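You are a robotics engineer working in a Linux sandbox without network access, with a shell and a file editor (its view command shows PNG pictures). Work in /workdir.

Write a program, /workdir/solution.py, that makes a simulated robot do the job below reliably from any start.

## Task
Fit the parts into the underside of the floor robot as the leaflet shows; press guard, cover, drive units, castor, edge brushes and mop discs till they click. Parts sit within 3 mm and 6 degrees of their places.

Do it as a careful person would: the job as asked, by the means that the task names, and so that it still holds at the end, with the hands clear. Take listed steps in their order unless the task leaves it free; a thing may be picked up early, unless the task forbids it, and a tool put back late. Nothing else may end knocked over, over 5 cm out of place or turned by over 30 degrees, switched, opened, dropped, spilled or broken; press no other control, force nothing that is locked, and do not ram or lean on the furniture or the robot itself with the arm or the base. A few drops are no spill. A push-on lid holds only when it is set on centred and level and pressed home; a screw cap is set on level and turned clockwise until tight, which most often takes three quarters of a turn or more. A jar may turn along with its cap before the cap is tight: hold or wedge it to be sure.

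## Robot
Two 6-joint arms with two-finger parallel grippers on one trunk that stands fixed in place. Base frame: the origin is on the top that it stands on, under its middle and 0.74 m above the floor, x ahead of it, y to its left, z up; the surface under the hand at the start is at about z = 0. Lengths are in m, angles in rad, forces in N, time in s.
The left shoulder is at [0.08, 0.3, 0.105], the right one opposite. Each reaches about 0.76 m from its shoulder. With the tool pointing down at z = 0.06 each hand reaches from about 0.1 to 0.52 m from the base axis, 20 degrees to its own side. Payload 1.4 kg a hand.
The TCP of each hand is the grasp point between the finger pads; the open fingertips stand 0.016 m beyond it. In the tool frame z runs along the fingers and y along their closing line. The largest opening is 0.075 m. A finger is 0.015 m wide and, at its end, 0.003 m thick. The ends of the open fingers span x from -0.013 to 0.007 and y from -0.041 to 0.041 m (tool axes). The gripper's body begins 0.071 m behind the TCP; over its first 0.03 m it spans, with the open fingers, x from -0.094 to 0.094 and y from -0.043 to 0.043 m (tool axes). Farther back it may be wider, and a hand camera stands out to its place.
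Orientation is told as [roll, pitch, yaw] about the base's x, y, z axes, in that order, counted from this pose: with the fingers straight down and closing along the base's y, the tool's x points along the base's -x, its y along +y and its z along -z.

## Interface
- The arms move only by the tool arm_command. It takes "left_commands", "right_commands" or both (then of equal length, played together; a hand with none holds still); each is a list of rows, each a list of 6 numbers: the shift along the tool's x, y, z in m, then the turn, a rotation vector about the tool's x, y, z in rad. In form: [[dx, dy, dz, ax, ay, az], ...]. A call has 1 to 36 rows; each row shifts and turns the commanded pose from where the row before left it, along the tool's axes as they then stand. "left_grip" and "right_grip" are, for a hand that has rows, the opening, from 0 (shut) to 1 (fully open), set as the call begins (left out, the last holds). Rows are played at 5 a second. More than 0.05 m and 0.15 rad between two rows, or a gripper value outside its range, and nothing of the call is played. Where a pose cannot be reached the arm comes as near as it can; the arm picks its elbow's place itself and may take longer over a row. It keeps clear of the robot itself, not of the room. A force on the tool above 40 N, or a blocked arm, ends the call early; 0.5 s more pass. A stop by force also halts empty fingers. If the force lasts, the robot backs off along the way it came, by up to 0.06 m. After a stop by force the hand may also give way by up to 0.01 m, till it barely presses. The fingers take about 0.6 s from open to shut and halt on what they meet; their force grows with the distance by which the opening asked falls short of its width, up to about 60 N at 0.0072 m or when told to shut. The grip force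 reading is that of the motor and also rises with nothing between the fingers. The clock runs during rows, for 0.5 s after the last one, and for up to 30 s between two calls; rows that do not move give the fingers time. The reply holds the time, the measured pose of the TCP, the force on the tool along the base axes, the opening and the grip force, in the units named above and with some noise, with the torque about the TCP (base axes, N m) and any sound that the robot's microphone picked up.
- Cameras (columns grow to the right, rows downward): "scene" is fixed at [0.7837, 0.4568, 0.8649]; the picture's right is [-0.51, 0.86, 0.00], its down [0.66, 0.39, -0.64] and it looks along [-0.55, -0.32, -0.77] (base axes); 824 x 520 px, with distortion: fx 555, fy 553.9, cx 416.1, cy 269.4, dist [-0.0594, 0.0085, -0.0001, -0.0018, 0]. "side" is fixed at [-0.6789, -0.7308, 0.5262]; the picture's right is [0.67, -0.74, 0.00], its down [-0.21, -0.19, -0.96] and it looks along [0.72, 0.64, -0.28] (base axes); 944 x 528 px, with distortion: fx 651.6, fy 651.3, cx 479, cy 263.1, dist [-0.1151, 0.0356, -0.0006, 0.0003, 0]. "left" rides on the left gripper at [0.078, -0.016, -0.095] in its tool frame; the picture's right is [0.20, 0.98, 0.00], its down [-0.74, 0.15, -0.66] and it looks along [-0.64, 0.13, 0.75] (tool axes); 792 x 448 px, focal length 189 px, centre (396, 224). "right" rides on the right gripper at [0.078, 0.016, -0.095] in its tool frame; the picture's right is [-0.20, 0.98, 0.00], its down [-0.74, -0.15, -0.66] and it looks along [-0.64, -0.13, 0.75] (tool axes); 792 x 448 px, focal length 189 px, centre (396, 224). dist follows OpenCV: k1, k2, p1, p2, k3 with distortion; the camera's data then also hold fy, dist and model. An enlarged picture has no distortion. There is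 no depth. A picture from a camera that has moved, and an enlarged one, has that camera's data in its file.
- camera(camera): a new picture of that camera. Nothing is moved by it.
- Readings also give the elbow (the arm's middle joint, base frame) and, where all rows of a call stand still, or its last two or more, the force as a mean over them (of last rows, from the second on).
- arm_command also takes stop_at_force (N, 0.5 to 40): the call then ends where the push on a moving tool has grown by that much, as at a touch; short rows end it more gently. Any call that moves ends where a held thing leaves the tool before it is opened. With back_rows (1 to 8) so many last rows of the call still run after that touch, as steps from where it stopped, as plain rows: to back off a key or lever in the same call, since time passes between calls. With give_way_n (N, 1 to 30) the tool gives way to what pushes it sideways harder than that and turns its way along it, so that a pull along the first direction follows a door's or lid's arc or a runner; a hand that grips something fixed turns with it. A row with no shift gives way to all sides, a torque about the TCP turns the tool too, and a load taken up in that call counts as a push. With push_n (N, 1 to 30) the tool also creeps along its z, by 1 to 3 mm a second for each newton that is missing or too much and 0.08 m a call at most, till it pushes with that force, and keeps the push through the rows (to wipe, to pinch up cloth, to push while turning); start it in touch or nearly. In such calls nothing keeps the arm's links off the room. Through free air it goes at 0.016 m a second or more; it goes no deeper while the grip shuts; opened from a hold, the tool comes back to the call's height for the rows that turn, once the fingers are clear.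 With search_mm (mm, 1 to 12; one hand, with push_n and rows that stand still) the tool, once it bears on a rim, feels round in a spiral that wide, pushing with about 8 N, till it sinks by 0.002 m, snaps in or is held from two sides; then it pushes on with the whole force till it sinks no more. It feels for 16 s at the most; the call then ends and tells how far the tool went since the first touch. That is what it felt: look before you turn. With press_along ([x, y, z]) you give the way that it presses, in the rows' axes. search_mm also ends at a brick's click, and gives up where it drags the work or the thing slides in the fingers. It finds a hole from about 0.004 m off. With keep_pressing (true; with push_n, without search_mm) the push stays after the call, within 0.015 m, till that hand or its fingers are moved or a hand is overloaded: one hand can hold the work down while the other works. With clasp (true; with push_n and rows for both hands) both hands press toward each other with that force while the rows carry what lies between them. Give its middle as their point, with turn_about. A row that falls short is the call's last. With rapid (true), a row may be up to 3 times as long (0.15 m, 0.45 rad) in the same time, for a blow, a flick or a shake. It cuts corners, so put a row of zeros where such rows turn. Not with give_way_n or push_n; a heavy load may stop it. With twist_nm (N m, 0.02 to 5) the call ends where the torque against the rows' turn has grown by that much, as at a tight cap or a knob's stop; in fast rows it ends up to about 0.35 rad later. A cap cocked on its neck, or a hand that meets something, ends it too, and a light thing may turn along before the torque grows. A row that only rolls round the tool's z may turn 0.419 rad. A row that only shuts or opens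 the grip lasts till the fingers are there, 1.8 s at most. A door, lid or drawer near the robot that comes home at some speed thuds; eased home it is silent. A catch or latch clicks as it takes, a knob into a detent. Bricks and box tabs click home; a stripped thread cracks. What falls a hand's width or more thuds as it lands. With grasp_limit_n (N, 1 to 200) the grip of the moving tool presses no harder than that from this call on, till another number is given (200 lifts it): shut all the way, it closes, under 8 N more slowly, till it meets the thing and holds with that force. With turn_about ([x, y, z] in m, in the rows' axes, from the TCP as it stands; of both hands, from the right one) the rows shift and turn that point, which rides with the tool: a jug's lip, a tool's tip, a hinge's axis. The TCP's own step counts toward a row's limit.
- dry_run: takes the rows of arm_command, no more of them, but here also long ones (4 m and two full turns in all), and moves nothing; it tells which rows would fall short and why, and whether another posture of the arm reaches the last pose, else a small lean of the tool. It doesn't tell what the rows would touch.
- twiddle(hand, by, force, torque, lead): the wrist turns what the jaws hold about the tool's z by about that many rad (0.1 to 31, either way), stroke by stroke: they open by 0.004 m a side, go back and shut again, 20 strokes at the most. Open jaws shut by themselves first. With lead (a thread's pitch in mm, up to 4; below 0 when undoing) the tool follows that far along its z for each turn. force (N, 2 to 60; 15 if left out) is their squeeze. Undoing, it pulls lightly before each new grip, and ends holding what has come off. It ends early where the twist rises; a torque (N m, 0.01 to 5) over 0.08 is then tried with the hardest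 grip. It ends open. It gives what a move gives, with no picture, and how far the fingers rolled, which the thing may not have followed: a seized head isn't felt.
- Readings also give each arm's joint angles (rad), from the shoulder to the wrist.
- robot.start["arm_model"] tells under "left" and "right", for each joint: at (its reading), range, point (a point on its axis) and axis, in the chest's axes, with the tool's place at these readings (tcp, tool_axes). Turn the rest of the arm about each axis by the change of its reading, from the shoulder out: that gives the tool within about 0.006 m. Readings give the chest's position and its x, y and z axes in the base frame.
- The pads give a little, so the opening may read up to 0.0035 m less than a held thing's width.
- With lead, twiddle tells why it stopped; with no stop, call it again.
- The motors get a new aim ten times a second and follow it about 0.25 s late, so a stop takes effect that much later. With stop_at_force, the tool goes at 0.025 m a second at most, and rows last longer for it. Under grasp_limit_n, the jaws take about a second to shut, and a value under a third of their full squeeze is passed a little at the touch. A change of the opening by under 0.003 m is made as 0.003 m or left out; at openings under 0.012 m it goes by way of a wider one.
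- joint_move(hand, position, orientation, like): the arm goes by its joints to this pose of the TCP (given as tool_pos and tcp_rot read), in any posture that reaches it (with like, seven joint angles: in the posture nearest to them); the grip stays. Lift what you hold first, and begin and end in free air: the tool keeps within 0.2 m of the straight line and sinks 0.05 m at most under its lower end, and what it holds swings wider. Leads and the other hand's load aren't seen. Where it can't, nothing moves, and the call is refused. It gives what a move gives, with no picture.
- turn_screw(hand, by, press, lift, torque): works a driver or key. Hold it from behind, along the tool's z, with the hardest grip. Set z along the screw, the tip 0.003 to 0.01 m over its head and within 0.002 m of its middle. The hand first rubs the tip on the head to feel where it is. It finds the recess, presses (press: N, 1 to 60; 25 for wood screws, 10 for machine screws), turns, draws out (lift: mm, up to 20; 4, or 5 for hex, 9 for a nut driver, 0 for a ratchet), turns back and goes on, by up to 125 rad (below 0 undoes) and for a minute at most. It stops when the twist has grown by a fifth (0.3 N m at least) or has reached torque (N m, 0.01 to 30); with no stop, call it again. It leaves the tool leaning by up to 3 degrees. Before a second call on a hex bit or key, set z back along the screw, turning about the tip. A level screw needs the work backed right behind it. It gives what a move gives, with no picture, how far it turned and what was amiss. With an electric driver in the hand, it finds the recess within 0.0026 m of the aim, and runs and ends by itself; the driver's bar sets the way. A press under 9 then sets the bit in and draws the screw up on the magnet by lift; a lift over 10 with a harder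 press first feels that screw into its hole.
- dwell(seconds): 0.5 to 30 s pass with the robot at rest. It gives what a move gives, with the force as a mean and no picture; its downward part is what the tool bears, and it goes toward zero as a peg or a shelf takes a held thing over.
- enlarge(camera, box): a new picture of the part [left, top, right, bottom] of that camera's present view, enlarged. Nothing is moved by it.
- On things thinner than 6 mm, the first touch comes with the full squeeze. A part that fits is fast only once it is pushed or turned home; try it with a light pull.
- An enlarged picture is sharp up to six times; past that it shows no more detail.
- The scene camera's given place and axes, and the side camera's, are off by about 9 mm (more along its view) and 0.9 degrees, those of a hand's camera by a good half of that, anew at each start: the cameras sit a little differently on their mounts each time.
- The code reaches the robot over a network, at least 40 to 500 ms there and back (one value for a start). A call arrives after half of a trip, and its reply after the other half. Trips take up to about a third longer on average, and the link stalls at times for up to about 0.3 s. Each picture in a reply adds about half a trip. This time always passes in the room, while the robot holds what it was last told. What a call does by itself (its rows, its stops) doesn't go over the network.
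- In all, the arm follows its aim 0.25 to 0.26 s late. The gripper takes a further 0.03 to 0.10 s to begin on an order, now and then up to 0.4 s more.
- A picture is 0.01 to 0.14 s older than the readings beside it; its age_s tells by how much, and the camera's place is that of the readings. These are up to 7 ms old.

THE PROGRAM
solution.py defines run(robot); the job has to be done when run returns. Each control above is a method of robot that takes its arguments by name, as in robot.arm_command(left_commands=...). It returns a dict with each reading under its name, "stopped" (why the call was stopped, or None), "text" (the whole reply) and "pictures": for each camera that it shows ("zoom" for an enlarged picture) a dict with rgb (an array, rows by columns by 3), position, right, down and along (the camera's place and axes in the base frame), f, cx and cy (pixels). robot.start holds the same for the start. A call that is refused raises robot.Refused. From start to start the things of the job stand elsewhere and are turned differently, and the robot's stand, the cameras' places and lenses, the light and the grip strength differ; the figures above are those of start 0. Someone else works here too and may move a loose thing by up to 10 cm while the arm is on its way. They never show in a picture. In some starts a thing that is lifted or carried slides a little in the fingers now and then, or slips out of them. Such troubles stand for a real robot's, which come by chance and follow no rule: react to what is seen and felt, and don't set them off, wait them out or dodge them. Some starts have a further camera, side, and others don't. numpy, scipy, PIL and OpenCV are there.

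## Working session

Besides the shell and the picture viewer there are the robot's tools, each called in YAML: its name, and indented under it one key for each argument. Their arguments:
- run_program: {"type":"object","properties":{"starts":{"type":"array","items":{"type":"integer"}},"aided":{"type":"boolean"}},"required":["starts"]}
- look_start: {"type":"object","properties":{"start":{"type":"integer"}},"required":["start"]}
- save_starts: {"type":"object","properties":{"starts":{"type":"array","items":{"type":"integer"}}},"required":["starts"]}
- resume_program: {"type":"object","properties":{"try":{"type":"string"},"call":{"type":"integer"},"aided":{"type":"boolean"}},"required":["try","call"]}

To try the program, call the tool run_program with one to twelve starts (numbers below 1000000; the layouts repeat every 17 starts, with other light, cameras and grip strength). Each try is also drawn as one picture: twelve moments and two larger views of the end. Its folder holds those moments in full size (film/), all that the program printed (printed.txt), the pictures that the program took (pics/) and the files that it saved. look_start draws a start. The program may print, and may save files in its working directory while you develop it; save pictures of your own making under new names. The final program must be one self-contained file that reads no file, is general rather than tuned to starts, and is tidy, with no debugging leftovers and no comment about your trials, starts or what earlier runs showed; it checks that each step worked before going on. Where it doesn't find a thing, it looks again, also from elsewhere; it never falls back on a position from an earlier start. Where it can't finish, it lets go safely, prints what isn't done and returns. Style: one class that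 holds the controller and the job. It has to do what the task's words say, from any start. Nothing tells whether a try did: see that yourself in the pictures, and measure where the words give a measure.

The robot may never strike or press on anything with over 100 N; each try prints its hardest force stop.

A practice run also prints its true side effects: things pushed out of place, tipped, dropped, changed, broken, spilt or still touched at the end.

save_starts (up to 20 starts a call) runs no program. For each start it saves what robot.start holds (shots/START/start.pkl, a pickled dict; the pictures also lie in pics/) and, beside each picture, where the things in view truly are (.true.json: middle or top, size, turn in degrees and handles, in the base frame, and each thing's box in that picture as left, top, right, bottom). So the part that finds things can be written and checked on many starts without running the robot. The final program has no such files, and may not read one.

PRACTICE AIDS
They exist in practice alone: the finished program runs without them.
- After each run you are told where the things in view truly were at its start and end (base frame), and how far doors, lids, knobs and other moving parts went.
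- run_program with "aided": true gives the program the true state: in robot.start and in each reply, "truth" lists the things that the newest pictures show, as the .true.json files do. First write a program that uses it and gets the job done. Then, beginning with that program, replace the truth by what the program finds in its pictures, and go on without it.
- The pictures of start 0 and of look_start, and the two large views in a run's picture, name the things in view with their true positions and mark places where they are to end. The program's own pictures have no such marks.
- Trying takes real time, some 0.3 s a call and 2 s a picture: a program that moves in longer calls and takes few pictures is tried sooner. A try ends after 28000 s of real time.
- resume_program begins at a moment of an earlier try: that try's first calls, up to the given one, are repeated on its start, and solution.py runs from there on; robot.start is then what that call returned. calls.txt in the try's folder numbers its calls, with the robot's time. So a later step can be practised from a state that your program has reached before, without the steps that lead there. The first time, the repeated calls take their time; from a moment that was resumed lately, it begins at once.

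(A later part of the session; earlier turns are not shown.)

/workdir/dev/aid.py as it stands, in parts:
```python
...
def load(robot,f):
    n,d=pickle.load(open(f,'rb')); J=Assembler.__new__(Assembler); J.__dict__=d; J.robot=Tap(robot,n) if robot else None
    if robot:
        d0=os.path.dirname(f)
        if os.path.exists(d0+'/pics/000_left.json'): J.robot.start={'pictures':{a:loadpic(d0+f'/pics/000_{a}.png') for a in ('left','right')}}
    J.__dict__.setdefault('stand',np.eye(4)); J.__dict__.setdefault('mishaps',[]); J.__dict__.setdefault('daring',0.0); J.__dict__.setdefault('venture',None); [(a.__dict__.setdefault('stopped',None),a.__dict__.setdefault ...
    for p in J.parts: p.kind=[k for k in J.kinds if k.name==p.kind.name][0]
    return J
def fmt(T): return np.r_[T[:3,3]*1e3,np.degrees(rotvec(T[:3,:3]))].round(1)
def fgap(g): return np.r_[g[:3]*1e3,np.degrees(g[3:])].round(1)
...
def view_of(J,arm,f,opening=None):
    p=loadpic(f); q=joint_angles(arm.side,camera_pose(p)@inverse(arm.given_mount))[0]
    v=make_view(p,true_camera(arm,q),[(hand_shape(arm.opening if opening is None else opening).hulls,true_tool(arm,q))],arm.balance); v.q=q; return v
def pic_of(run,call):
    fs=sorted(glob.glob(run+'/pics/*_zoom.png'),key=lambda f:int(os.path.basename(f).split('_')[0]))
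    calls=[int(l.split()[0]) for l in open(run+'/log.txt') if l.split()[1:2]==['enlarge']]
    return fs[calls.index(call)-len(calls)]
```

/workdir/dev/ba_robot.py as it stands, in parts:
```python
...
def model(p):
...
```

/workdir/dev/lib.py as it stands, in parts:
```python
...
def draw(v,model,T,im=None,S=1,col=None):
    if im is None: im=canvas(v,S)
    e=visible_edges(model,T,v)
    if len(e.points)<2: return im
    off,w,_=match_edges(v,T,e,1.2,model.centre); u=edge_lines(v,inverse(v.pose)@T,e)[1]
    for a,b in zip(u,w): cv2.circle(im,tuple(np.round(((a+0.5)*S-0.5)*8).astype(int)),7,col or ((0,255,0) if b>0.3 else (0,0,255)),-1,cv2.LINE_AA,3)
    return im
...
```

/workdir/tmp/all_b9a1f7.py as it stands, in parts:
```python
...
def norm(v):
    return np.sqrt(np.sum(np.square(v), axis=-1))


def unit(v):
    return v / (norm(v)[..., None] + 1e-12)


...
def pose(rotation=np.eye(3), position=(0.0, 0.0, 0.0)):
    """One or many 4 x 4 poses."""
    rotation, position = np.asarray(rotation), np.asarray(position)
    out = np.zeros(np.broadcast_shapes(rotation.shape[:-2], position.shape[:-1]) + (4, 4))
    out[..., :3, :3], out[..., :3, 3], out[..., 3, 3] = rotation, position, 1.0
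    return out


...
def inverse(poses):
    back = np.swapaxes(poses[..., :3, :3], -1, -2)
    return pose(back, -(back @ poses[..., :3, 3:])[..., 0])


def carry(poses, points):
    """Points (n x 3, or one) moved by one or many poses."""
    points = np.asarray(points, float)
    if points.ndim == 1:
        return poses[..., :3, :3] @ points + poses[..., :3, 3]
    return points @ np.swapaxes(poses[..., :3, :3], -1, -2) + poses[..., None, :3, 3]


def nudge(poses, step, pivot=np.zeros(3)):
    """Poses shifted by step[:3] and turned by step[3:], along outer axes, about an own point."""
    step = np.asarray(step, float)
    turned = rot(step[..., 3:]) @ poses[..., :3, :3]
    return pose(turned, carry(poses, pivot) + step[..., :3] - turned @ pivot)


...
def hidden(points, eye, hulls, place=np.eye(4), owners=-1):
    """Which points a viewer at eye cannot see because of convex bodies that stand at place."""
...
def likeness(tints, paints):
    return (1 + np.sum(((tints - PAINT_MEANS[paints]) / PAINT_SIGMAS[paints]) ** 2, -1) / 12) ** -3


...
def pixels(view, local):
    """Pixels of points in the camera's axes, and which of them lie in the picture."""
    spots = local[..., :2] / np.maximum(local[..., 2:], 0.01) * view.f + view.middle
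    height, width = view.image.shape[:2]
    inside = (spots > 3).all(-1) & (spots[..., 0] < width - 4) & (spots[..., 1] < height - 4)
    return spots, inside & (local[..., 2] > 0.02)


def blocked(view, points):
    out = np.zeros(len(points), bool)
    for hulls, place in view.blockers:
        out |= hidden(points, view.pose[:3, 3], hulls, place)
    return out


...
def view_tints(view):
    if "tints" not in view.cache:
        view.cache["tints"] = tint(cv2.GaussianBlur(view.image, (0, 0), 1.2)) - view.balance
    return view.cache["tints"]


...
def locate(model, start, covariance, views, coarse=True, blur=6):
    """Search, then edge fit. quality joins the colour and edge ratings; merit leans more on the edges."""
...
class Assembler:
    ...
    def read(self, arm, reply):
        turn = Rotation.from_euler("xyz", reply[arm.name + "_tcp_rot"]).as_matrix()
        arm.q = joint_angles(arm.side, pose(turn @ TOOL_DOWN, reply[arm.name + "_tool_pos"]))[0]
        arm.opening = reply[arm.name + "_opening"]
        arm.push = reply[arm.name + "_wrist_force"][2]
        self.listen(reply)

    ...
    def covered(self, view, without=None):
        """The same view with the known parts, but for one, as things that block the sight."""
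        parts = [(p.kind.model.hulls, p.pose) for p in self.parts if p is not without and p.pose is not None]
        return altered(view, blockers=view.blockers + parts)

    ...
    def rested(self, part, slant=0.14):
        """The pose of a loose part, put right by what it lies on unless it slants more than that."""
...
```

View /workdir/tmp/m.jpg

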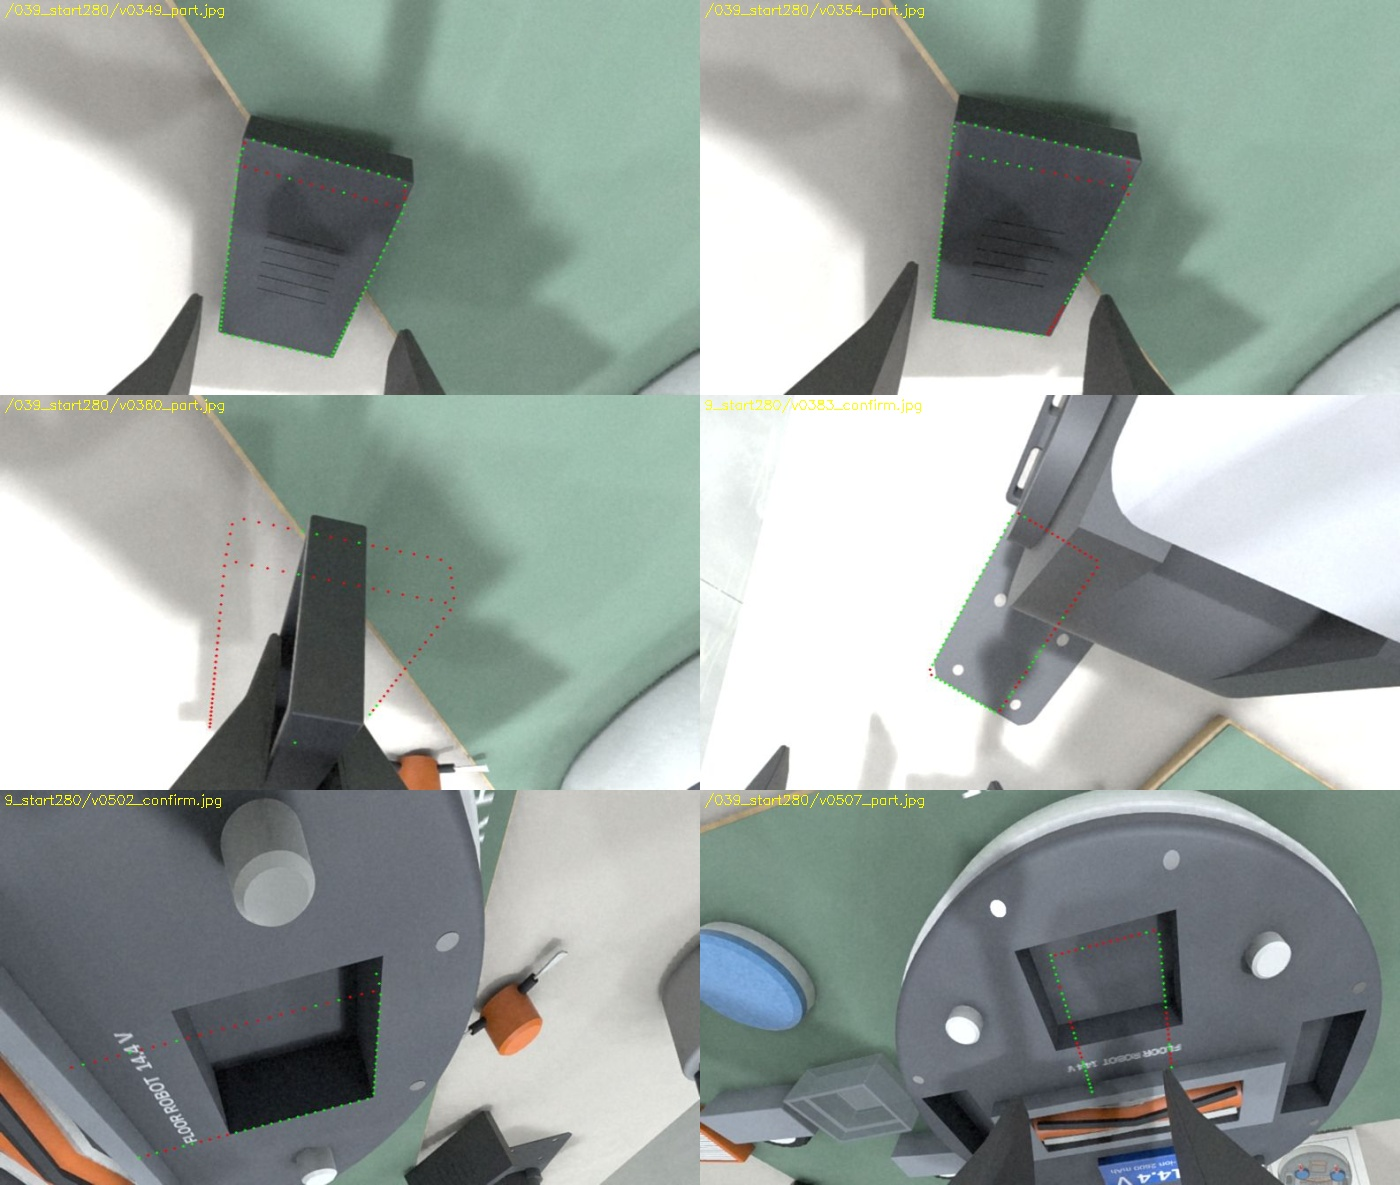

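```bash
cd /workdir; cat dev/src/d_vision.py; sed -n 1,200p dev/src/b_shapes.py | head -150
```

```text
# ---------------------------------------------------------------- pictures

# Log red/green, log blue/green and log brightness of each paint, less those of the green board.
PAINT_MEANS = np.array([(0, 0, 0), (0.82, -0.37, 0.05), (-0.5, 0.79, -0.25), (-0.16, 0.45, 0.16),
                        (0.15, 0.18, 0.1), (0.175, 0.19, -0.17), (0.185, 0.14, -0.8), (0.195, 0.11, 0.4),
                        (0, 0, -0.1), (0.105, 0.135, 0.02), (0.12, 0.27, 0.45), (0.18, 0.18, -0.45)], np.float32)
PAINT_SIGMAS = np.array([(99, 99, 99), (0.16, 0.24, 0.5), (0.3, 0.16, 0.55), (0.09, 0.07, 0.33),
                         (0.04, 0.04, 0.45), (0.035, 0.03, 0.28), (0.055, 0.05, 0.39), (0.04, 0.035, 0.42),
                         (0.035, 0.035, 0.35), (0.04, 0.05, 0.22), (0.09, 0.12, 0.4), (0.03, 0.03, 0.38)], np.float32)
PAINT_COVERS = np.where(np.arange(len(PAINT_MEANS)) == PRINT, 0.2, 1.0)
TINT_AXES = np.array([(1, 0, 1 / 3), (-1, -1, 1 / 3), (0, 1, 1 / 3)], np.float32)


def tint(colours):
    return np.log(colours.astype(np.float32) + 8) @ TINT_AXES


def likeness(tints, paints):
    return (1 + np.sum(((tints - PAINT_MEANS[paints]) / PAINT_SIGMAS[paints]) ** 2, -1) / 12) ** -3


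def board_tint(pictures):
    """The tint of the green board in one camera's pictures, or None if it does not show."""
    tints = np.concatenate([tint(cv2.blur(p["rgb"], (5, 5))[::4, ::4]).reshape(-1, 3) for p in pictures])
    green = tints[(tints[:, 0] + tints[:, 1] < -0.24) & (tints[:, :2] < -0.02).all(1)]
    return np.median(green, 0) if len(green) > 200 else None


def camera_pose(picture):
    axes = np.stack([picture["right"], picture["down"], picture["along"]], 1)
    return pose(Rotation.from_matrix(axes).as_matrix(), picture["position"])


def make_view(picture, place, blockers=(), balance=None):
    """A picture taken from place. blockers: (hulls, pose) pairs that stand in front of things."""
    return Record(image=cv2.GaussianBlur(picture["rgb"], (0, 0), 0.7), pose=place, f=picture["f"],
                  middle=np.array([picture["cx"], picture["cy"]]) - 0.5, blockers=list(blockers),
                  balance=balance, cache={})


def altered(view, **changes):
    return Record(**{**vars(view), **changes})


def pixels(view, local):
    """Pixels of points in the camera's axes, and which of them lie in the picture."""
    spots = local[..., :2] / np.maximum(local[..., 2:], 0.01) * view.f + view.middle
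    height, width = view.image.shape[:2]
    inside = (spots > 3).all(-1) & (spots[..., 0] < width - 4) & (spots[..., 1] < height - 4)
    return spots, inside & (local[..., 2] > 0.02)


def blocked(view, points):
    out = np.zeros(len(points), bool)
    for hulls, place in view.blockers:
        out |= hidden(points, view.pose[:3, 3], hulls, place)
    return out


def visible_edges(model, place, view, most=400):
    edges = outline(model, carry(inverse(place), view.pose[:3, 3]))
    world = carry(place, edges.points)
    keep = np.flatnonzero(pixels(view, carry(inverse(view.pose), world))[1])
    keep = keep[~blocked(view, world[keep])]
    keep = keep[np.linspace(0, len(keep) - 1, min(most, len(keep))).astype(int)]
    return Record(**{key: value[keep] for key, value in vars(edges).items()})


def edge_lines(view, relative, edges):
    """Edge points in the camera's axes, their pixels and their normals in the picture."""
    local = carry(relative, edges.points)
    way = edges.tangents @ np.swapaxes(relative[..., :3, :3], -1, -2)
    way = unit(way[..., :2] * local[..., 2:] - local[..., :2] * way[..., 2:])
    return local, pixels(view, local)[0], way[..., ::-1] * [-1, 1]


def edge_candidates(view, spots, normals, edges, reach):
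    """Offsets and strengths of the brightness steps along each edge point's normal."""
    steps = np.arange(-reach - 3, reach + 4)
    line = spots[:, None] + steps[:, None] * normals[:, None]
    aside = (normals[:, ::-1] * [1.5, -1.5])[:, None]
    profile = sum(cv2.remap(view.image, (line + k * aside).astype(np.float32), None, cv2.INTER_LINEAR,
                            borderMode=cv2.BORDER_REPLICATE).astype(np.float32) for k in (-1, 0, 1)) / 3
    change = profile[:, 3:-1] - profile[:, 1:-3]
    size = norm(change)
    before, here, after = size[:, :-2], size[:, 1:-1], size[:, 2:]
    strength = here / (norm(profile[:, 3:-3]) + 25)
    peak = (here >= before) & (here > after) & (strength > 0.04)
    peak &= change[:, 1:-1].sum(2) * edges.step[:, None] >= 0
    offsets = steps[3:-3] + 0.5 * (before - after) / np.minimum(before - 2 * here + after, -1e-6)
    strength = np.where(peak, np.minimum(strength / 0.2, 1.0), 0.0)
    if view.balance is not None:
        for side, colours in enumerate((profile[:, :-6], profile[:, 6:])):
            strength *= 0.2 + 0.8 * likeness(tint(colours) - view.balance, edges.paints[:, side, None])
    return np.where(peak, offsets, 0.0), strength


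def match_edges(view, place, edges, blur, pivot):
    """For each edge point: how far its edge is off (pixels), how sure, and the Jacobian."""
    relative = inverse(view.pose) @ place
    local, spots, normals = edge_lines(view, relative, edges)
    offsets, strength = edge_candidates(view, spots, normals, edges, int(2.5 * blur + 2))
    chance = strength * np.exp(-0.5 * (offsets / blur) ** 2)
    rows, best = np.arange(len(spots)), chance.argmax(1)
    slope = np.c_[normals, -np.sum(normals * local[:, :2], 1) / local[:, 2]] * view.f / local[:, 2:]
    slope = slope @ view.pose[:3, :3].T
    lever = (edges.points - pivot) @ place[:3, :3].T
    return offsets[rows, best], chance[rows, best] / (chance.sum(1) + 0.1), np.c_[slope, cross(lever, slope)]


def refine(model, place, views, prior, blurs=(4, 3, 2, 1.5, 1, 1), anchor=None):
    """Fits the model's edges to the views. prior: information about the step from anchor."""
    anchor = place if anchor is None else anchor
    found = Record(pose=place, support=0.0, count=0, information=prior)
    for stage, blur in enumerate(blurs):
        if stage % 3 == 0:
            seen = [(view, edges) for view in views
                    for edges in [visible_edges(model, found.pose, view)] if len(edges.points) > 5]
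        if not seen:
            break
        weights = np.concatenate([edges.weight for _, edges in seen])
        for _ in range(2):
            offset, sure, jacobian = map(np.concatenate, zip(*(
                match_edges(view, found.pose, edges, blur, model.centre) for view, edges in seen)))
            scaled = jacobian.T * (sure * weights / (2.0 * blur ** 2))
            information = scaled @ jacobian + prior
            step = np.linalg.solve(information, scaled @ offset + prior @ gap(found.pose, anchor, model.centre))
            found = Record(pose=nudge(found.pose, step, model.centre), count=len(sure),
                           support=np.average(sure, weights=weights), information=information)
    return found


def view_tints(view):
    if "tints" not in view.cache:
        view.cache["tints"] = tint(cv2.GaussianBlur(view.image, (0, 0), 1.2)) - view.balance
    return view.cache["tints"]


def edge_distances(view):
    """For eight directions, each pixel's distance to the nearest edge that faces that way."""
    if "distances" not in view.cache:
        smooth = cv2.GaussianBlur(np.log(view.image.astype(np.float32) + 20), (0, 0), 0.9)
        dx, dy = cv2.Sobel(smooth, -1, 1, 0), cv2.Sobel(smooth, -1, 0, 1)
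        xx, yy, xy = (np.einsum("ijk,ijk->ij", a, b) for a, b in ((dx, dx), (dy, dy), (dx, dy)))
        angle, size = 0.5 * np.arctan2(2 * xy, xx - yy), 1000 * np.sqrt(np.hypot(xx - yy, 2 * xy))
        thin = cv2.Canny(*((size * f(angle)).astype(np.int16) for f in (np.cos, np.sin)), 170, 300, L2gradient=True)
        sector = np.where(thin > 0, np.floor(angle * 8 / np.pi).astype(np.int8) % 8, -1)
        away = [cv2.distanceTransform(((sector != k) & (sector != (k - 1) % 8)).astype(np.uint8), cv2.DIST_L2, 3)
                for k in range(8)]
        view.cache["distances"] = (3 * np.minimum(away, 85)).astype(np.uint8)
    return view.cache["distances"]


def visible_skin(model, place, view, most=80):
    eye = carry(inverse(place), view.pose[:3, 3])
    keep = np.flatnonzero(np.sum(unit(eye - model.skin) * model.skin_normals, 1) > 0.2)
    keep = keep[np.linspace(0, len(keep) - 1, min(most, len(keep))).astype(int)]
    keep = keep[~hidden(model.skin[keep], eye, model.hulls) & ~blocked(view, carry(place, model.skin[keep]))]
    return model.skin[keep], model.skin_paints[keep]


def rate_colours(model, middle, poses, views, most=80, fussy=False):
    """How well the colours in the views bear out poses that lie around middle. fussy: each paint has to show."""
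    total, count = np.zeros((2, len(poses), len(PAINT_MEANS)))
    for view in views:
        points, paints = visible_skin(model, middle, view, most)
        spots, inside = pixels(view, carry((inverse(view.pose) @ poses).astype(np.float32), points))
        x, y = np.moveaxis(np.rint(spots * inside[..., None]).astype(int), -1, 0)
        which = np.eye(len(PAINT_MEANS))[paints]
        total += (likeness(view_tints(view)[y, x], paints) * inside) @ which
        count += inside @ which
    total = np.minimum(total / PAINT_COVERS, count)
    worst = np.sqrt(((total + 1) / (count + 1)).min(1)) if fussy else 1.0
    return worst * total.sum(1) / (0.7 * count.sum(1) + 0.3 * count.sum(1).max() + 4)


def rate_edges(model, middle, poses, views, blur):
    """How well the edges in the views bear them out, to within blur (m)."""
    total, count = np.zeros((2, len(poses)))
    for view in views:
        edges = visible_edges(model, middle, view, 120)
        local, spots, normals = edge_lines(view, (inverse(view.pose) @ poses).astype(np.float32), edges)
        inside = pixels(view, local)[1]
        x, y = np.moveaxis(np.rint(spots * inside[..., None]).astype(int), -1, 0)
        sector = np.rint(np.arctan2(normals[..., 1], normals[..., 0]) * 8 / np.pi).astype(int) % 8
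        off = edge_distances(view)[sector, y, x] / 3 / (1 + blur * view.f / np.maximum(local[..., 2], 0.02))
        total += (np.exp(-0.5 * off ** 2) * inside) @ edges.weight
        count += inside @ edges.weight
    return total / (0.7 * count + 0.3 * count.max() + 4)


def rate(model, middle, poses, views, blur):
    return rate_colours(model, middle, poses, views), rate_edges(model, middle, poses, views, blur)


def prospects(model, stances, spots, views, blur, count):
    """The best few poses, apart from each other, out of all stances at all spots, with their ratings."""
    if not len(spots):
        return []
    views = [altered(view, blockers=[]) for view in views]
    middle, places = shift(*spots.mean(0)), pose(position=spots)
    colours = np.max([rate_colours(model, middle @ stance, places @ stance, views, 30, fussy=True)
                      for stance in stances[::len(stances) // 10 + 1]], 0)
    places = places[np.argsort(-colours)[:200]] if colours.max() > 0.1 else places[:0]
    found = []
    if len(places):
        scores = np.prod([rate(model, middle @ stance, places @ stance, views, blur) for stance in stances], 1)
        for _ in range(count):
            stance, place = np.unravel_index(scores.argmax(), scores.shape)
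            found.append((places[place] @ stances[stance], scores[stance, place]))
            alike = norm(gap(stances[stance], stances)[:, 3:]) < 0.5
            scores[np.ix_(alike, norm(places[:, :3, 3] - places[place, :3, 3]) < 0.025)] = 0.0
    return found


def anneal(model, start, covariance, views, rounds=6, count=160):
    """The best pose that a shrinking random search around start comes upon, and its rating."""
    random = np.random.default_rng(0)
    scale = np.r_[1, 1, 1, [0.6 * model.radius] * 3]
    precision = np.linalg.inv(covariance)
    mean, spread_now = np.zeros(6), covariance
    for _ in range(rounds):
        steps = mean + np.vstack([np.zeros(6), random.multivariate_normal(np.zeros(6), spread_now, count)])
        blur = max(0.3 * norm(np.sqrt(np.diag(spread_now)) * scale), 0.7 * MM)
        poses = nudge(start, steps, model.centre)
        score = np.mean(rate(model, poses[0], poses, views, blur), 0)
        order = np.argsort(0.003 * np.sum(steps @ precision * steps, 1) - score)[:count // 12]
        mean = np.average(steps[order], 0, np.arange(len(order), 0, -1) ** 2)
        spread_now = 0.7 * np.cov(steps[order].T) + 0.15 * spread_now
    return Record(pose=poses[order[0]], score=score[order[0]])


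def locate(model, start, covariance, views, coarse=True, blur=6):
    """Search, then edge fit. quality joins the colour and edge ratings; merit leans more on the edges."""
    guess = anneal(model, start, covariance, views).pose if coarse else start
    found = refine(model, guess, views, np.linalg.inv(covariance), np.minimum((6, 4, 3, 2, 1.5, 1, 1), blur), start)
    found.colour, found.edge = (float(r[0]) for r in rate(model, found.pose, found.pose[None], views, 0.4 * MM))
    found.quality = np.sqrt(found.colour) * found.edge
    found.merit = found.quality * found.edge
    return found


def verify(model, place, view):
    """The fit to a view of a pose that is nearly right, if at all."""
    return locate(model, place, np.diag([2 * MM] * 3 + [0.025] * 3) ** 2, [view], coarse=False)


# ---------------------------------------------------------------- shapes (built in mm, kept in m)

NONE, ORANGE, NAVY, SKY, GREY, SLATE, BLACK, WHITE, GREEN, CLEAR, PRINT, COAL = range(12)


def spread(starts, ends, spacing):
    """Evenly spaced points on segments, and the segment of each."""
    counts = np.maximum(1, np.round(norm(ends - starts) / spacing)).astype(int)
    which = np.repeat(np.arange(len(counts)), counts)
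    share = np.concatenate([(np.arange(n) + 0.7) / (n + 0.4) for n in counts])
    return starts[which] + share[:, None] * (ends - starts)[which], which


def wire(corners, facing=Z_AXIS, step=0, closed=True, spacing=3.0):
    """Edges drawn on a surface. step: 1 if the inside is darker, -1 if it is lighter."""
    corners = np.asarray(corners, float)
    starts, ends = (corners, np.roll(corners, -1, 0)) if closed else (corners[:-1], corners[1:])
    points, which = spread(starts, ends, spacing)
    count = len(points)
    return dict(points=points * MM, tangents=unit(ends - starts)[which],
                normals=np.tile(facing, (count, 2, 1)), paints=np.full((count, 2), NONE),
                crease=np.ones(count, bool), bevel=np.zeros(count), step=np.full(count, step))


def patch(points, paint, facing=Z_AXIS):
    """Surface points of a known colour."""
    points = np.asarray(points, float).reshape(-1, 3)
    return dict(skin=points * MM, skin_normals=np.broadcast_to(facing, points.shape),
                skin_paints=np.full(len(points), paint))


def solid(rings, paints, bevel=0.0, spacing=3.0, edges=True, opaque=True):
    """A convex body over rings of corners. paints: of its bottom, each band and its top."""
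    rings = np.asarray(rings, float)
    levels, sides = rings.shape[:2]
    paints = np.broadcast_to(paints, levels + 1)
    ahead = np.roll(rings, -1, 1)
    bands = unit(cross(ahead[1:] - rings[:-1], rings[1:] - ahead[:-1]))
    up = unit(cross(rings[0], ahead[0]).sum(0))
    faces = np.concatenate([np.tile(-up, (1, sides, 1)), bands, np.tile(up, (1, sides, 1))])
    colours = np.repeat(paints[:, None], sides, 1)
    starts = np.concatenate([rings, rings[:-1]]).reshape(-1, 3)
    ends = np.concatenate([ahead, rings[1:]]).reshape(-1, 3)
    normals = np.stack([np.concatenate([faces[1:], np.roll(bands, 1, 1)]),
                        np.concatenate([faces[:-1], bands])], 2).reshape(-1, 2, 3)
    pairs = np.stack([np.concatenate([colours[1:], colours[1:-1]]),
                      np.concatenate([colours[:-1], colours[1:-1]])], 2).reshape(-1, 2)
    crease = (np.sum(normals[:, 0] * normals[:, 1], 1) < 0.85) | (pairs[:, 0] != pairs[:, 1])
    points, which = spread(starts, ends, spacing)
    planes = np.concatenate([[-up], bands.reshape(-1, 3), [up]])
    through = np.concatenate([rings[:1, 0], rings[:-1].reshape(-1, 3), rings[-1:, 0]])
    piece = dict(corners=rings.reshape(-1, 3) * MM)
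    if opaque:
        piece["hull"] = planes, np.sum(planes * through, 1) * MM, piece["corners"]
    if edges:
        piece.update(points=(points - bevel * normals[which].sum(1)) * MM,
                     tangents=unit(ends - starts)[which], normals=normals[which],
                     paints=pairs[which], crease=crease[which],
                     bevel=np.full(len(which), bevel * MM), step=np.zeros(len(which), int))
    hubs = np.repeat(rings.mean(1)[:, None], sides, 1)
    lower, upper = np.concatenate([hubs[:1], rings]), np.concatenate([rings, hubs[-1:]])
    shares = (0.15, 0.38, 0.62, 0.85) if sides == 4 else (0.3, 0.7)
    skin = np.stack([(1 - a) * strip + a * np.roll(strip, -1, 1)
                     for b in shares for strip in [(1 - b) * lower + b * upper]
                     for a in (shares if sides == 4 else (0.5,))])
    wide = (norm(upper - lower) > 3.0) & (colours != NONE)
    wide &= (np.arange(sides) % max(1, sides // 16) == 0)
    piece.update(skin=skin[:, wide].reshape(-1, 3) * MM,
                 skin_normals=np.tile(faces[wide], (len(skin), 1)),
                 skin_paints=np.tile(colours[wide], len(skin)))
    return piece


def oblong(length, width, z=0.0, x=0.0, y=0.0):
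    return np.array([(1, 1, 0), (-1, 1, 0), (-1, -1, 0), (1, -1, 0)]) * [length / 2, width / 2, 0] + [x, y, z]


def circle(radius, z=0.0, x=0.0, y=0.0, sides=36):
    angles = np.arange(sides) * 2 * np.pi / sides
    return np.stack([x + radius * np.cos(angles), y + radius * np.sin(angles), np.full(sides, z)], 1)


def block(length, width, low, high, paints, x=0.0, y=0.0, **options):
    return solid([oblong(length, width, z, x, y) for z in (low, high)], paints, **options)


def lathe(profile, paints, x=0.0, y=0.0, sides=36, place=np.eye(4), **options):
    """A turned body from (radius, height) pairs; place (in mm) sets its axis."""
    return solid([carry(place, circle(r, z, x, y, sides)) for r, z in profile], paints, **options)


def shape(*pieces):
    """One model out of solids, wires and patches."""
    empty = {**wire(oblong(1, 1)), **patch(np.zeros(3), NONE), "corners": np.zeros((0, 3))}
    model = Record(**{key: np.concatenate([value[:0]] + [p[key] for p in pieces if key in p])
                      for key, value in empty.items()})
    model.hulls = [p["hull"] for p in pieces if "hull" in p]
    owners = np.where(["hull" in p for p in pieces], np.cumsum(["hull" in p for p in pieces]) - 1, -1)
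    model.owners = np.repeat(owners, [len(p.get("points", ())) for p in pieces])
    cloud = np.concatenate([model.corners, model.points])
    model.low, model.high = cloud.min(0), cloud.max(0)
    model.centre = (model.low + model.high) / 2
    model.radius = norm(cloud - model.centre).max()
    return model


def hidden(points, eye, hulls, place=np.eye(4), owners=-1):
    """Which points a viewer at eye cannot see because of convex bodies that stand at place."""
    back = inverse(place)
    points, eye = carry(back, points), carry(back, eye)
    out = np.zeros(len(points), bool)
    sight = unit(eye - points)
    for number, (planes, offsets, corners) in enumerate(hulls):
        middle = corners.mean(0)
        near = norm(cross(middle - points, sight)) < norm(corners - middle).max()
        near = np.flatnonzero(near & (owners != number))
        if len(near):
            room = offsets - 0.25 * MM - points[near] @ planes.T
            rate = sight[near] @ planes.T
            reach = room / np.where(np.abs(rate) < 1e-9, 1e-9, rate)
            enter = np.where(rate <= -1e-9, reach, 0.0).max(1)
            leave = np.where(rate > -1e-9, reach, np.inf).min(1)
            out[near] |= enter < np.minimum(leave, norm(eye - points[near]))
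    return out


def outline(model, eye):
    """The model's edge points that show from eye, with the colour on either side."""
    sight = eye - model.points
    front = np.einsum("nkj,nj->nk", model.normals, sight) > 0
    rim = front[:, 0] ^ front[:, 1]
    index = np.flatnonzero(rim | (model.crease & front[:, 0]))
    rim, bisector = rim[index], unit(model.normals[index].sum(1))
    outward = unit(cross(model.tangents[index], sight[index]))
    outward *= np.sign(np.sum(outward * bisector, 1))[:, None]
    points = model.points[index] + model.bevel[index, None] * np.where(rim[:, None], outward, bisector)
    paints = np.where(front[index], model.paints[index], NONE)
    weight = np.where(~rim & (model.bevel[index] > 0), 0.3, 1.0)
    keep = ~hidden(points, eye, model.hulls, owners=model.owners[index])
    return Record(points=points[keep], tangents=model.tangents[index][keep], paints=paints[keep],
                  weight=weight[keep], step=model.step[index][keep], rim=rim[keep],
                  outward=outward[keep], index=index[keep])
```

```bash
cd /workdir/dev; cat > t.py <<'EOF'
from aid import *
run='../runs/039_start280'
J=load(None,run+'/c343.pkl'); arm=J.arms[0]; part=J.parts[3]; k=part.kind
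print(fmt(part.pose), fmt(J.rested(part)))
ims=[]
for call in (349,352):
    v=J.covered(view_of(J,arm,pic_of(run,call),0.0542),part)
    start=J.rested(part); res=[]
    rng=np.random.default_rng(0)
    for i in range(14):
        s=nudge(start,rng.normal(0,[.003]*3+[.05]*3),k.model.centre)
        f=locate(k.model,s,np.diag([4*MM,4*MM,2.5*MM,.07,.07,.08])**2,[v]); res.append(f)
    for f in sorted(res,key=lambda f:-f.merit): print(call,f'{f.merit:.2f} c {f.colour:.2f} e {f.edge:.2f}',fgap(gap(start,f.pose,k.model.centre)))
    ims.append(draw(v,k.model,max(res,key=lambda f:f.merit).pose)); ims.append(draw(v,k.model,start))
cv2.imwrite('../tmp/m.jpg',np.vstack([np.hstack(ims[:2]),np.hstack(ims[2:])]))
EOF
python t.py
```

```text
[157.4 132.6   4.6   0.4 -16.1  44.6] [157.4 132.6   4.6   0.4 -16.1  44.6]
349 0.65 c 0.76 e 0.86 [-5.7 -3.2  4.4 -3.7 -1.8 -1. ]
349 0.65 c 0.76 e 0.86 [-5.7 -3.2  4.4 -3.7 -1.7 -1. ]
349 0.64 c 0.77 e 0.86 [-5.7 -3.2  4.3 -3.8 -1.8 -1. ]
349 0.64 c 0.76 e 0.86 [-5.7 -3.2  4.3 -3.7 -1.8 -1. ]
349 0.64 c 0.76 e 0.86 [-5.7 -3.2  4.3 -3.7 -1.8 -1. ]
349 0.64 c 0.76 e 0.86 [-5.7 -3.2  4.3 -3.7 -1.7 -1. ]
349 0.64 c 0.76 e 0.86 [-5.7 -3.2  4.3 -3.8 -1.8 -1. ]
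349 0.64 c 0.76 e 0.86 [-5.7 -3.2  4.3 -3.7 -1.7 -1. ]
349 0.64 c 0.77 e 0.85 [-5.8 -3.2  4.2 -3.7 -1.7 -1. ]
349 0.63 c 0.77 e 0.85 [-5.8 -3.3  4.2 -3.8 -1.8 -1. ]
349 0.63 c 0.76 e 0.85 [-5.7 -3.3  4.2 -4.  -1.9 -0.8]
349 0.63 c 0.76 e 0.85 [-5.7 -3.3  4.2 -4.  -1.9 -0.9]
349 0.63 c 0.76 e 0.85 [-5.7 -3.4  4.1 -4.  -1.9 -0.8]
349 0.32 c 0.73 e 0.61 [-5.3 -2.5  0.9  1.7 -4.5 -1.2]
352 0.51 c 0.32 e 0.95 [-1.4  0.4  6.1 -6.8  2.  -1.7]
352 0.47 c 0.34 e 0.89 [-2.  -0.3  5.7 -6.5  1.3 -1.5]
352 0.46 c 0.47 e 0.82 [-5.5 -3.9  4.  -3.6 -1.4 -1.2]
352 0.46 c 0.47 e 0.82 [-5.5 -3.9  3.9 -3.6 -1.3 -1.2]
352 0.46 c 0.47 e 0.82 [-5.6 -3.9  3.8 -3.6 -1.3 -1.2]
352 0.46 c 0.47 e 0.82 [-5.6 -3.9  3.9 -3.6 -1.3 -1.2]
352 0.46 c 0.47 e 0.82 [-5.6 -3.9  3.8 -3.6 -1.3 -1.2]
352 0.46 c 0.47 e 0.82 [-5.7 -4.1  3.6 -3.6 -1.2 -1.2]
352 0.45 c 0.47 e 0.81 [-5.6 -4.   3.8 -3.6 -1.2 -1.2]
352 0.45 c 0.47 e 0.81 [-5.6 -4.   3.8 -3.6 -1.2 -1.2]
352 0.45 c 0.47 e 0.81 [-5.6 -4.   3.7 -3.7 -1.3 -1.2]
352 0.36 c 0.33 e 0.79 [-1.1  0.6  5.  -4.9  0.3 -1.4]
352 0.31 c 0.41 e 0.69 [-5.1 -3.9  1.1 -0.5 -3.9 -0.8]
352 0.30 c 0.41 e 0.68 [-4.9 -3.6  1.4 -0.1 -4.2 -0.7]
```

View /workdir/tmp/m.jpg

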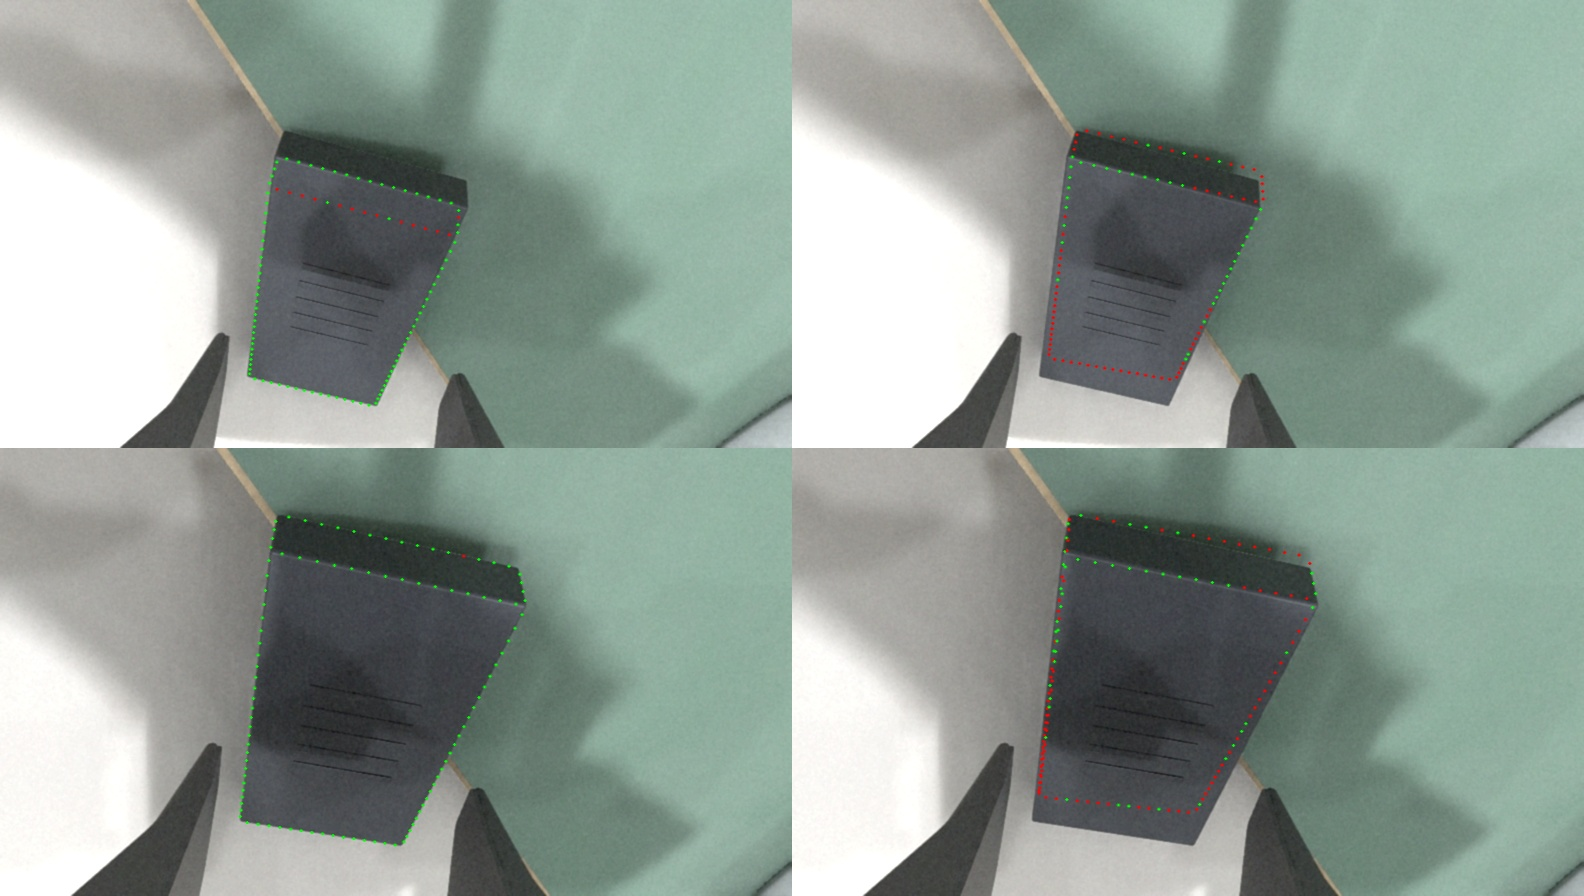

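```bash
cd /workdir/dev; cat src/c_models.py | sed -n 1,75p; cat > sides.py <<'EOF'
from aid import *
import re,sys
out=[]
for run in sorted(glob.glob('/workdir/runs/03[79]_start*')):
    L=open(run+'/log.txt').read().split('\n'); seen=set()
    for i,l in enumerate(L[:1600]):
        m=re.match(r'>> (\d+) ([a-z ]+) (left|right) grip.*from \[(.*?)\] tilt (\d+)',l)
        if not m or m.group(2) in seen or not os.path.exists(f'{run}/c{m.group(1)}.pkl'): continue
        seen.add(m.group(2)); J=load(None,f'{run}/c{m.group(1)}.pkl'); arm=J.arms[m.group(3)=='right']; at=np.array(m.group(4).split(),float)*1e-3
        part=min([p for p in J.parts if p.kind.name==m.group(2) and p.pose is not None],key=lambda p:norm(p.pose[:3,3]-at)); k=part.kind
        j=next(j for j in range(i,len(L)) if ' enlarge ' in L[j]); op=float(L[j-1].split(' op ')[1].split()[0])
        v=J.covered(view_of(J,arm,pic_of(run,int(L[j].split()[0])),op),part)
        f=max([locate(k.model,part.pose,np.diag([4*MM,4*MM,2.5*MM,t,t,.08])**2,[v]) for t in (.03,.07)],key=lambda f:f.edge)
        if f.edge<.8: continue
        mo=k.model; eye=carry(inverse(f.pose),v.pose[:3,3]); keep=np.flatnonzero(np.sum(unit(eye-mo.skin)*mo.skin_normals,1)>.2)
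        keep=keep[~hidden(mo.skin[keep],eye,mo.hulls)&~blocked(v,carry(f.pose,mo.skin[keep]))]
        s,ins=pixels(v,carry(inverse(v.pose)@f.pose,mo.skin[keep])); keep=keep[ins]; x,y=np.rint(s[ins]).astype(int).T
        t=view_tints(v)[y,x]; nz=(mo.skin_normals[keep]@f.pose[:3,:3].T)[:,2]
        out.append((run[-3:],k.name,mo.skin_paints[keep],nz,t))
pickle.dump(out,open('../tmp/sides.pkl','wb'))
EOF
time python sides.py
```

```text
# ---------------------------------------------------------------- the things of the job

ALONG_X, LEANING = spin(np.pi / 2, Y_AXIS), spin(np.radians(66), X_AXIS)
DECK_HEIGHT, BOARD_HEIGHT, BOARD_HALF = 74 * MM, 12 * MM, np.array([0.39, 0.16])
POCKETS = {"battery": [(71.65, 37.7, 0, 68)], "roller": [(148.7, 33.75, 0, -2)],
           "dust box": [(66.9, 52.95, 0, -80)], "drive unit": [(29.65, 71.6, x, -4) for x in (108, -108)]}


def deck_shape():
    """The floor robot's underside; x runs along the roller bay and y toward the castor."""
    pieces = [wire(oblong(length, width, 0, x, y), step=1)
              for pockets in POCKETS.values() for length, width, x, y in pockets]
    pieces.append(wire(circle(14.78, 0, 0, 116), step=1))
    for side in (1, -1):
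        pieces += [wire(circle(2.9, 0.1, side * 127 * np.cos(a), 127 * np.sin(a), 10), step=-1)
                   for a in np.radians([64, 22, -25, -75])]
        pieces += [wire(oblong(12.15, 14.1, 0.1, side * 32, 111), step=-1),
                   lathe([(7.6, 0), (7.6, 9.7)], [NONE, WHITE, WHITE], side * 69, -82, 16),
                   lathe([(5.0, 0), (5.0, 9.4)], NONE, side * 84, 83, 10)]
    return shape(*pieces, lathe([(136.55, -18.8), (136.55, -1.05), (135.85, -0.05)],
                                [WHITE, NONE, NONE, NONE], sides=96, spacing=9),
                 patch([circle(r, sides=24) for r in (45, 90, 115, 130)], SLATE),
                 patch(circle(152, -62, sides=48), GREEN))


def disc_shape():
    return shape(wire(circle(136, sides=72), step=1), patch([circle(r, sides=24) for r in (45, 90, 115, 128)], SLATE))


def board_shape():
    return shape(wire(oblong(774, 314, 12), spacing=8),
                 patch([oblong(x, y, 12) for x in (400, 560, 750) for y in (60, 180, 295)], GREEN))


def leaflet_shape():
    """The leaning sheet; its foot runs along x and it leans toward y."""
    return shape(solid([carry(LEANING, oblong(420, 290, z, y=145)) for z in (-2, 0)], WHITE, spacing=10))


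def roller_shape(vanes=True):
    pieces = [block(12, 32.55, 0, 21.9, GREY, x=x, bevel=1.5, spacing=2.0) for x in (67.9, -67.9)]
    core = [(11.8, -62), (11.8, 62)] if vanes else [(13.5, x) for x in (-62, -31, 0, 31, 62)]
    pieces.append(lathe(core, [NONE] + [ORANGE] * (len(core) - 1) + [NONE], sides=16,
                        place=shift(z=16.2) @ ALONG_X, edges=not vanes))
    for number, half in product(range(-2, 4), (-1, 1)) if vanes else ():
        stations = np.sort(half * np.linspace(0, 59.1, 4))
        angles = np.radians(54.6 + 60 * number - 33.8 * np.abs(stations) / 59.1)
        rings = [carry(shift(z=16.2) @ spin(-a, X_AXIS) @ ALONG_X, oblong(4.3, 3.2, x, x=-13))
                 for x, a in zip(stations, angles)]
        pieces.append(solid(rings, BLACK if number % 2 else WHITE, spacing=10, opaque=False))
    return shape(*pieces)


def frame_shape(outer, inner, height, paint, bevel, inside=NONE):
    """A body whose top is a rim around an opening."""
    body = block(*outer, 0, height, [NONE, paint, NONE], bevel=bevel)
    rim = wire(oblong(*np.add(outer, inner) / 2, height), spacing=10)["points"] / MM
    middle = [oblong(*np.multiply(inner, share), height - 1) for share in (0.25, 0.5, 0.75)]
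    return shape(body, wire(oblong(*inner, height)), patch(rim, paint),
                 *([patch(middle, inside)] if inside else []))


def battery_shape():
    label = np.array(list(product(np.linspace(-26, 26, 16), (-8.5, 8.5), [0])))
    return shape(block(70.4, 36.6, 0, 32, NAVY, bevel=1.0),
                 patch(label + [0, 0, 32], PRINT), patch(label, NAVY, -Z_AXIS))


def drive_shape():
    axle = shift(z=29) @ ALONG_X
    hubs = [piece for side in (1, -1) for piece in (
        wire(carry(axle, circle(15.1, side * 9.1)), side * X_AXIS),
        patch([(side * 9.1, y, 38) for y in (-8, -3, 3, 8)], WHITE, side * X_AXIS),
real	1m31.559s
user	1m26.288s
sys	0m4.428s
```

```bash
cd /workdir/dev; sed -n 75,103p src/c_models.py; cat > t.py <<'EOF'
from aid import *
D=pickle.load(open('../tmp/sides.pkl','rb'))
N='NONE ORANGE NAVY SKY GREY SLATE BLACK WHITE GREEN CLEAR PRINT COAL'.split()
for name in dict.fromkeys(d[1] for d in D):
    P,Z,T=(np.concatenate([d[i] for d in D if d[1]==name]) for i in (2,3,4))
    for p in np.unique(P):
        for lab,m in (('top',Z>.6),('side',Z<.4)):
            m=m&(P==p)
            if m.sum()>40: print(f'{name:14s}{N[p]:7s}{lab:5s}',m.sum(),'dev',(np.median(T[m],0)-PAINT_MEANS[p]).round(2),'sd',(np.subtract(*np.percentile(T[m],[84,16],axis=0))/2).round(2),'like %.2f'%likeness(T[m],p).mean())
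EOF
python t.py
```

```text
        patch([(side * 9.1, y, 38) for y in (-8, -3, 3, 8)], WHITE, side * X_AXIS),
        patch([(side * 9.1, 19 * np.sin(a), 29 + 19 * np.cos(a)) for a in np.linspace(-1.1, 1.1, 7)],
              BLACK, side * X_AXIS))]
    return shape(block(28.8, 70.7, 0, 33.8, GREY, bevel=1.3), *hubs,
                 lathe([(23.5, -9), (23.5, 9)], [NONE, BLACK, NONE], place=axle, edges=False))


def castor_shape():
    return shape(lathe([(13.05, 0), (14.45, 1.4), (14.45, 33.3), (13.45, 34.3)], BLACK),
                 lathe([(11.6, 34.3), (10.9, 39.45), (8.5, 43.5), (4.7, 45.8), (0.5, 46.5)], WHITE))


def brush_shape():
    return shape(lathe([(12.1, 0), (12.1, 20.1), (10.05, 22.1)], ORANGE, spacing=2.0))


def mop_shape():
    return shape(lathe([(28.1, 0.5), (28.6, 11.9), (28.6, 17.9), (25.6, 20.9)], [WHITE, WHITE, SKY, SKY, SKY]))


def hand_shape(opening):
    """What the hand's own camera sees of the fingers and their rail, a little oversize."""
    def section(side, z, back, thickness):
        return oblong(6.5 - back, thickness + 2.5, z, (6.5 + back) / 2, side * (opening / MM + thickness) / 2)

    stations = [(-100, -75, 27), (-48, -64, 27), (-12, -30, 8.5), (17.5, -5, 2.5)]
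    return shape(block(100, 130, -110, -60, BLACK, x=-44), *(
        solid([section(side, *station) for station in part], BLACK, edges=False)
        for side in (1, -1) for part in (stations[:3], stations[2:])))
brush roller  ORANGE top   42 dev [-0.42  0.43 -0.54] sd [0.32 0.28 0.54] like 0.33
brush roller  GREY   top   515 dev [0.02 0.01 0.07] sd [0.02 0.02 0.23] like 0.73
brush roller  GREY   side  50 dev [ 0.02 -0.08 -0.28] sd [0.27 0.08 0.49] like 0.31
brush roller  BLACK  top   980 dev [ 0.04 -0.02  0.09] sd [0.16 0.07 0.39] like 0.43
brush roller  BLACK  side  144 dev [ 0.03  0.01 -0.13] sd [0.07 0.03 0.22] like 0.64
brush roller  WHITE  top   1176 dev [ 0.02 -0.   -0.15] sd [0.05 0.02 0.32] like 0.66
brush roller  WHITE  side  112 dev [-0.01 -0.01 -0.11] sd [0.05 0.02 0.31] like 0.60
roller guard  GREY   top   758 dev [0.01 0.01 0.01] sd [0.01 0.01 0.22] like 0.91
roller guard  GREY   side  68 dev [-0.06 -0.07 -0.48] sd [0.04 0.06 0.44] like 0.42
battery       NAVY   top   1472 dev [ 0.03  0.03 -0.05] sd [0.52 0.26 0.45] like 0.55
battery       NAVY   side  195 dev [ 0.09 -0.11 -0.39] sd [0.13 0.09 0.22] like 0.68
battery       PRINT  top   736 dev [-0.16  0.26 -0.36] sd [0.39 0.27 0.45] like 0.35
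battery cover COAL   top   1344 dev [-0.   -0.   -0.03] sd [0.01 0.01 0.28] like 0.80
battery cover COAL   side  144 dev [ 0.01 -0.02 -0.32] sd [0.03 0.06 0.36] like 0.48
drive unit    GREY   top   375 dev [ 0.01  0.   -0.07] sd [0.01 0.02 0.22] like 0.84
drive unit    GREY   side  350 dev [-0.04 -0.03 -0.47] sd [0.02 0.02 0.23] like 0.55
drive unit    BLACK  top   164 dev [ 0.01  0.01 -0.13] sd [0.02 0.02 0.22] like 0.84
drive unit    BLACK  side  90 dev [-0.02 -0.01 -0.57] sd [0.03 0.05 0.39] like 0.48
castor        BLACK  top   200 dev [-0.    0.02  0.21] sd [0.02 0.02 0.17] like 0.80
castor        BLACK  side  267 dev [-0.13 -0.05 -0.09] sd [0.02 0.04 0.17] like 0.26
castor        WHITE  top   409 dev [-0.    0.01  0.08] sd [0.01 0.02 0.22] like 0.85
castor        WHITE  side  798 dev [ 0.   -0.02 -0.24] sd [0.02 0.02 0.21] like 0.73
dust box      CLEAR  top   484 dev [0.03 0.03 0.1 ] sd [0.01 0.02 0.07] like 0.71
dust box      CLEAR  side  352 dev [-0.03 -0.05 -0.25] sd [0.03 0.04 0.1 ] like 0.53
filter        ORANGE top   416 dev [ 0.07 -0.1  -0.2 ] sd [0.05 0.13 0.21] like 0.78
filter        ORANGE side  320 dev [ 0.08 -0.29 -0.69] sd [0.06 0.19 0.29] like 0.43
edge brush    ORANGE top   792 dev [ 0.08 -0.13 -0.19] sd [0.05 0.21 0.2 ] like 0.72
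edge brush    ORANGE side  224 dev [ 0.01 -0.06 -0.62] sd [0.09 0.21 0.27] like 0.57
mop disc      SKY    top   1374 dev [-0.01 -0.01 -0.24] sd [0.07 0.04 0.2 ] like 0.71
mop disc      SKY    side  179 dev [ 0.16 -0.12 -0.34] sd [0.04 0.03 0.15] like 0.25
mop disc      WHITE  side  151 dev [ 0.01 -0.02 -0.26] sd [0.03 0.01 0.15] like 0.72
```

```bash
cd /workdir/dev; (timeout 560 python regress.py '039_start27[2-6]' > ../tmp/reg_a1.txt &) ; timeout 560 python regress.py '039_start27[7-9]' '039_start28[01]' > ../tmp/reg_a2.txt; sleep 20; cat ../tmp/reg_a1.txt ../tmp/reg_a2.txt
```

```text
Still running in the background as job /tmp/bash_jobs.1000/9585bf915911 (pid 26629).
```

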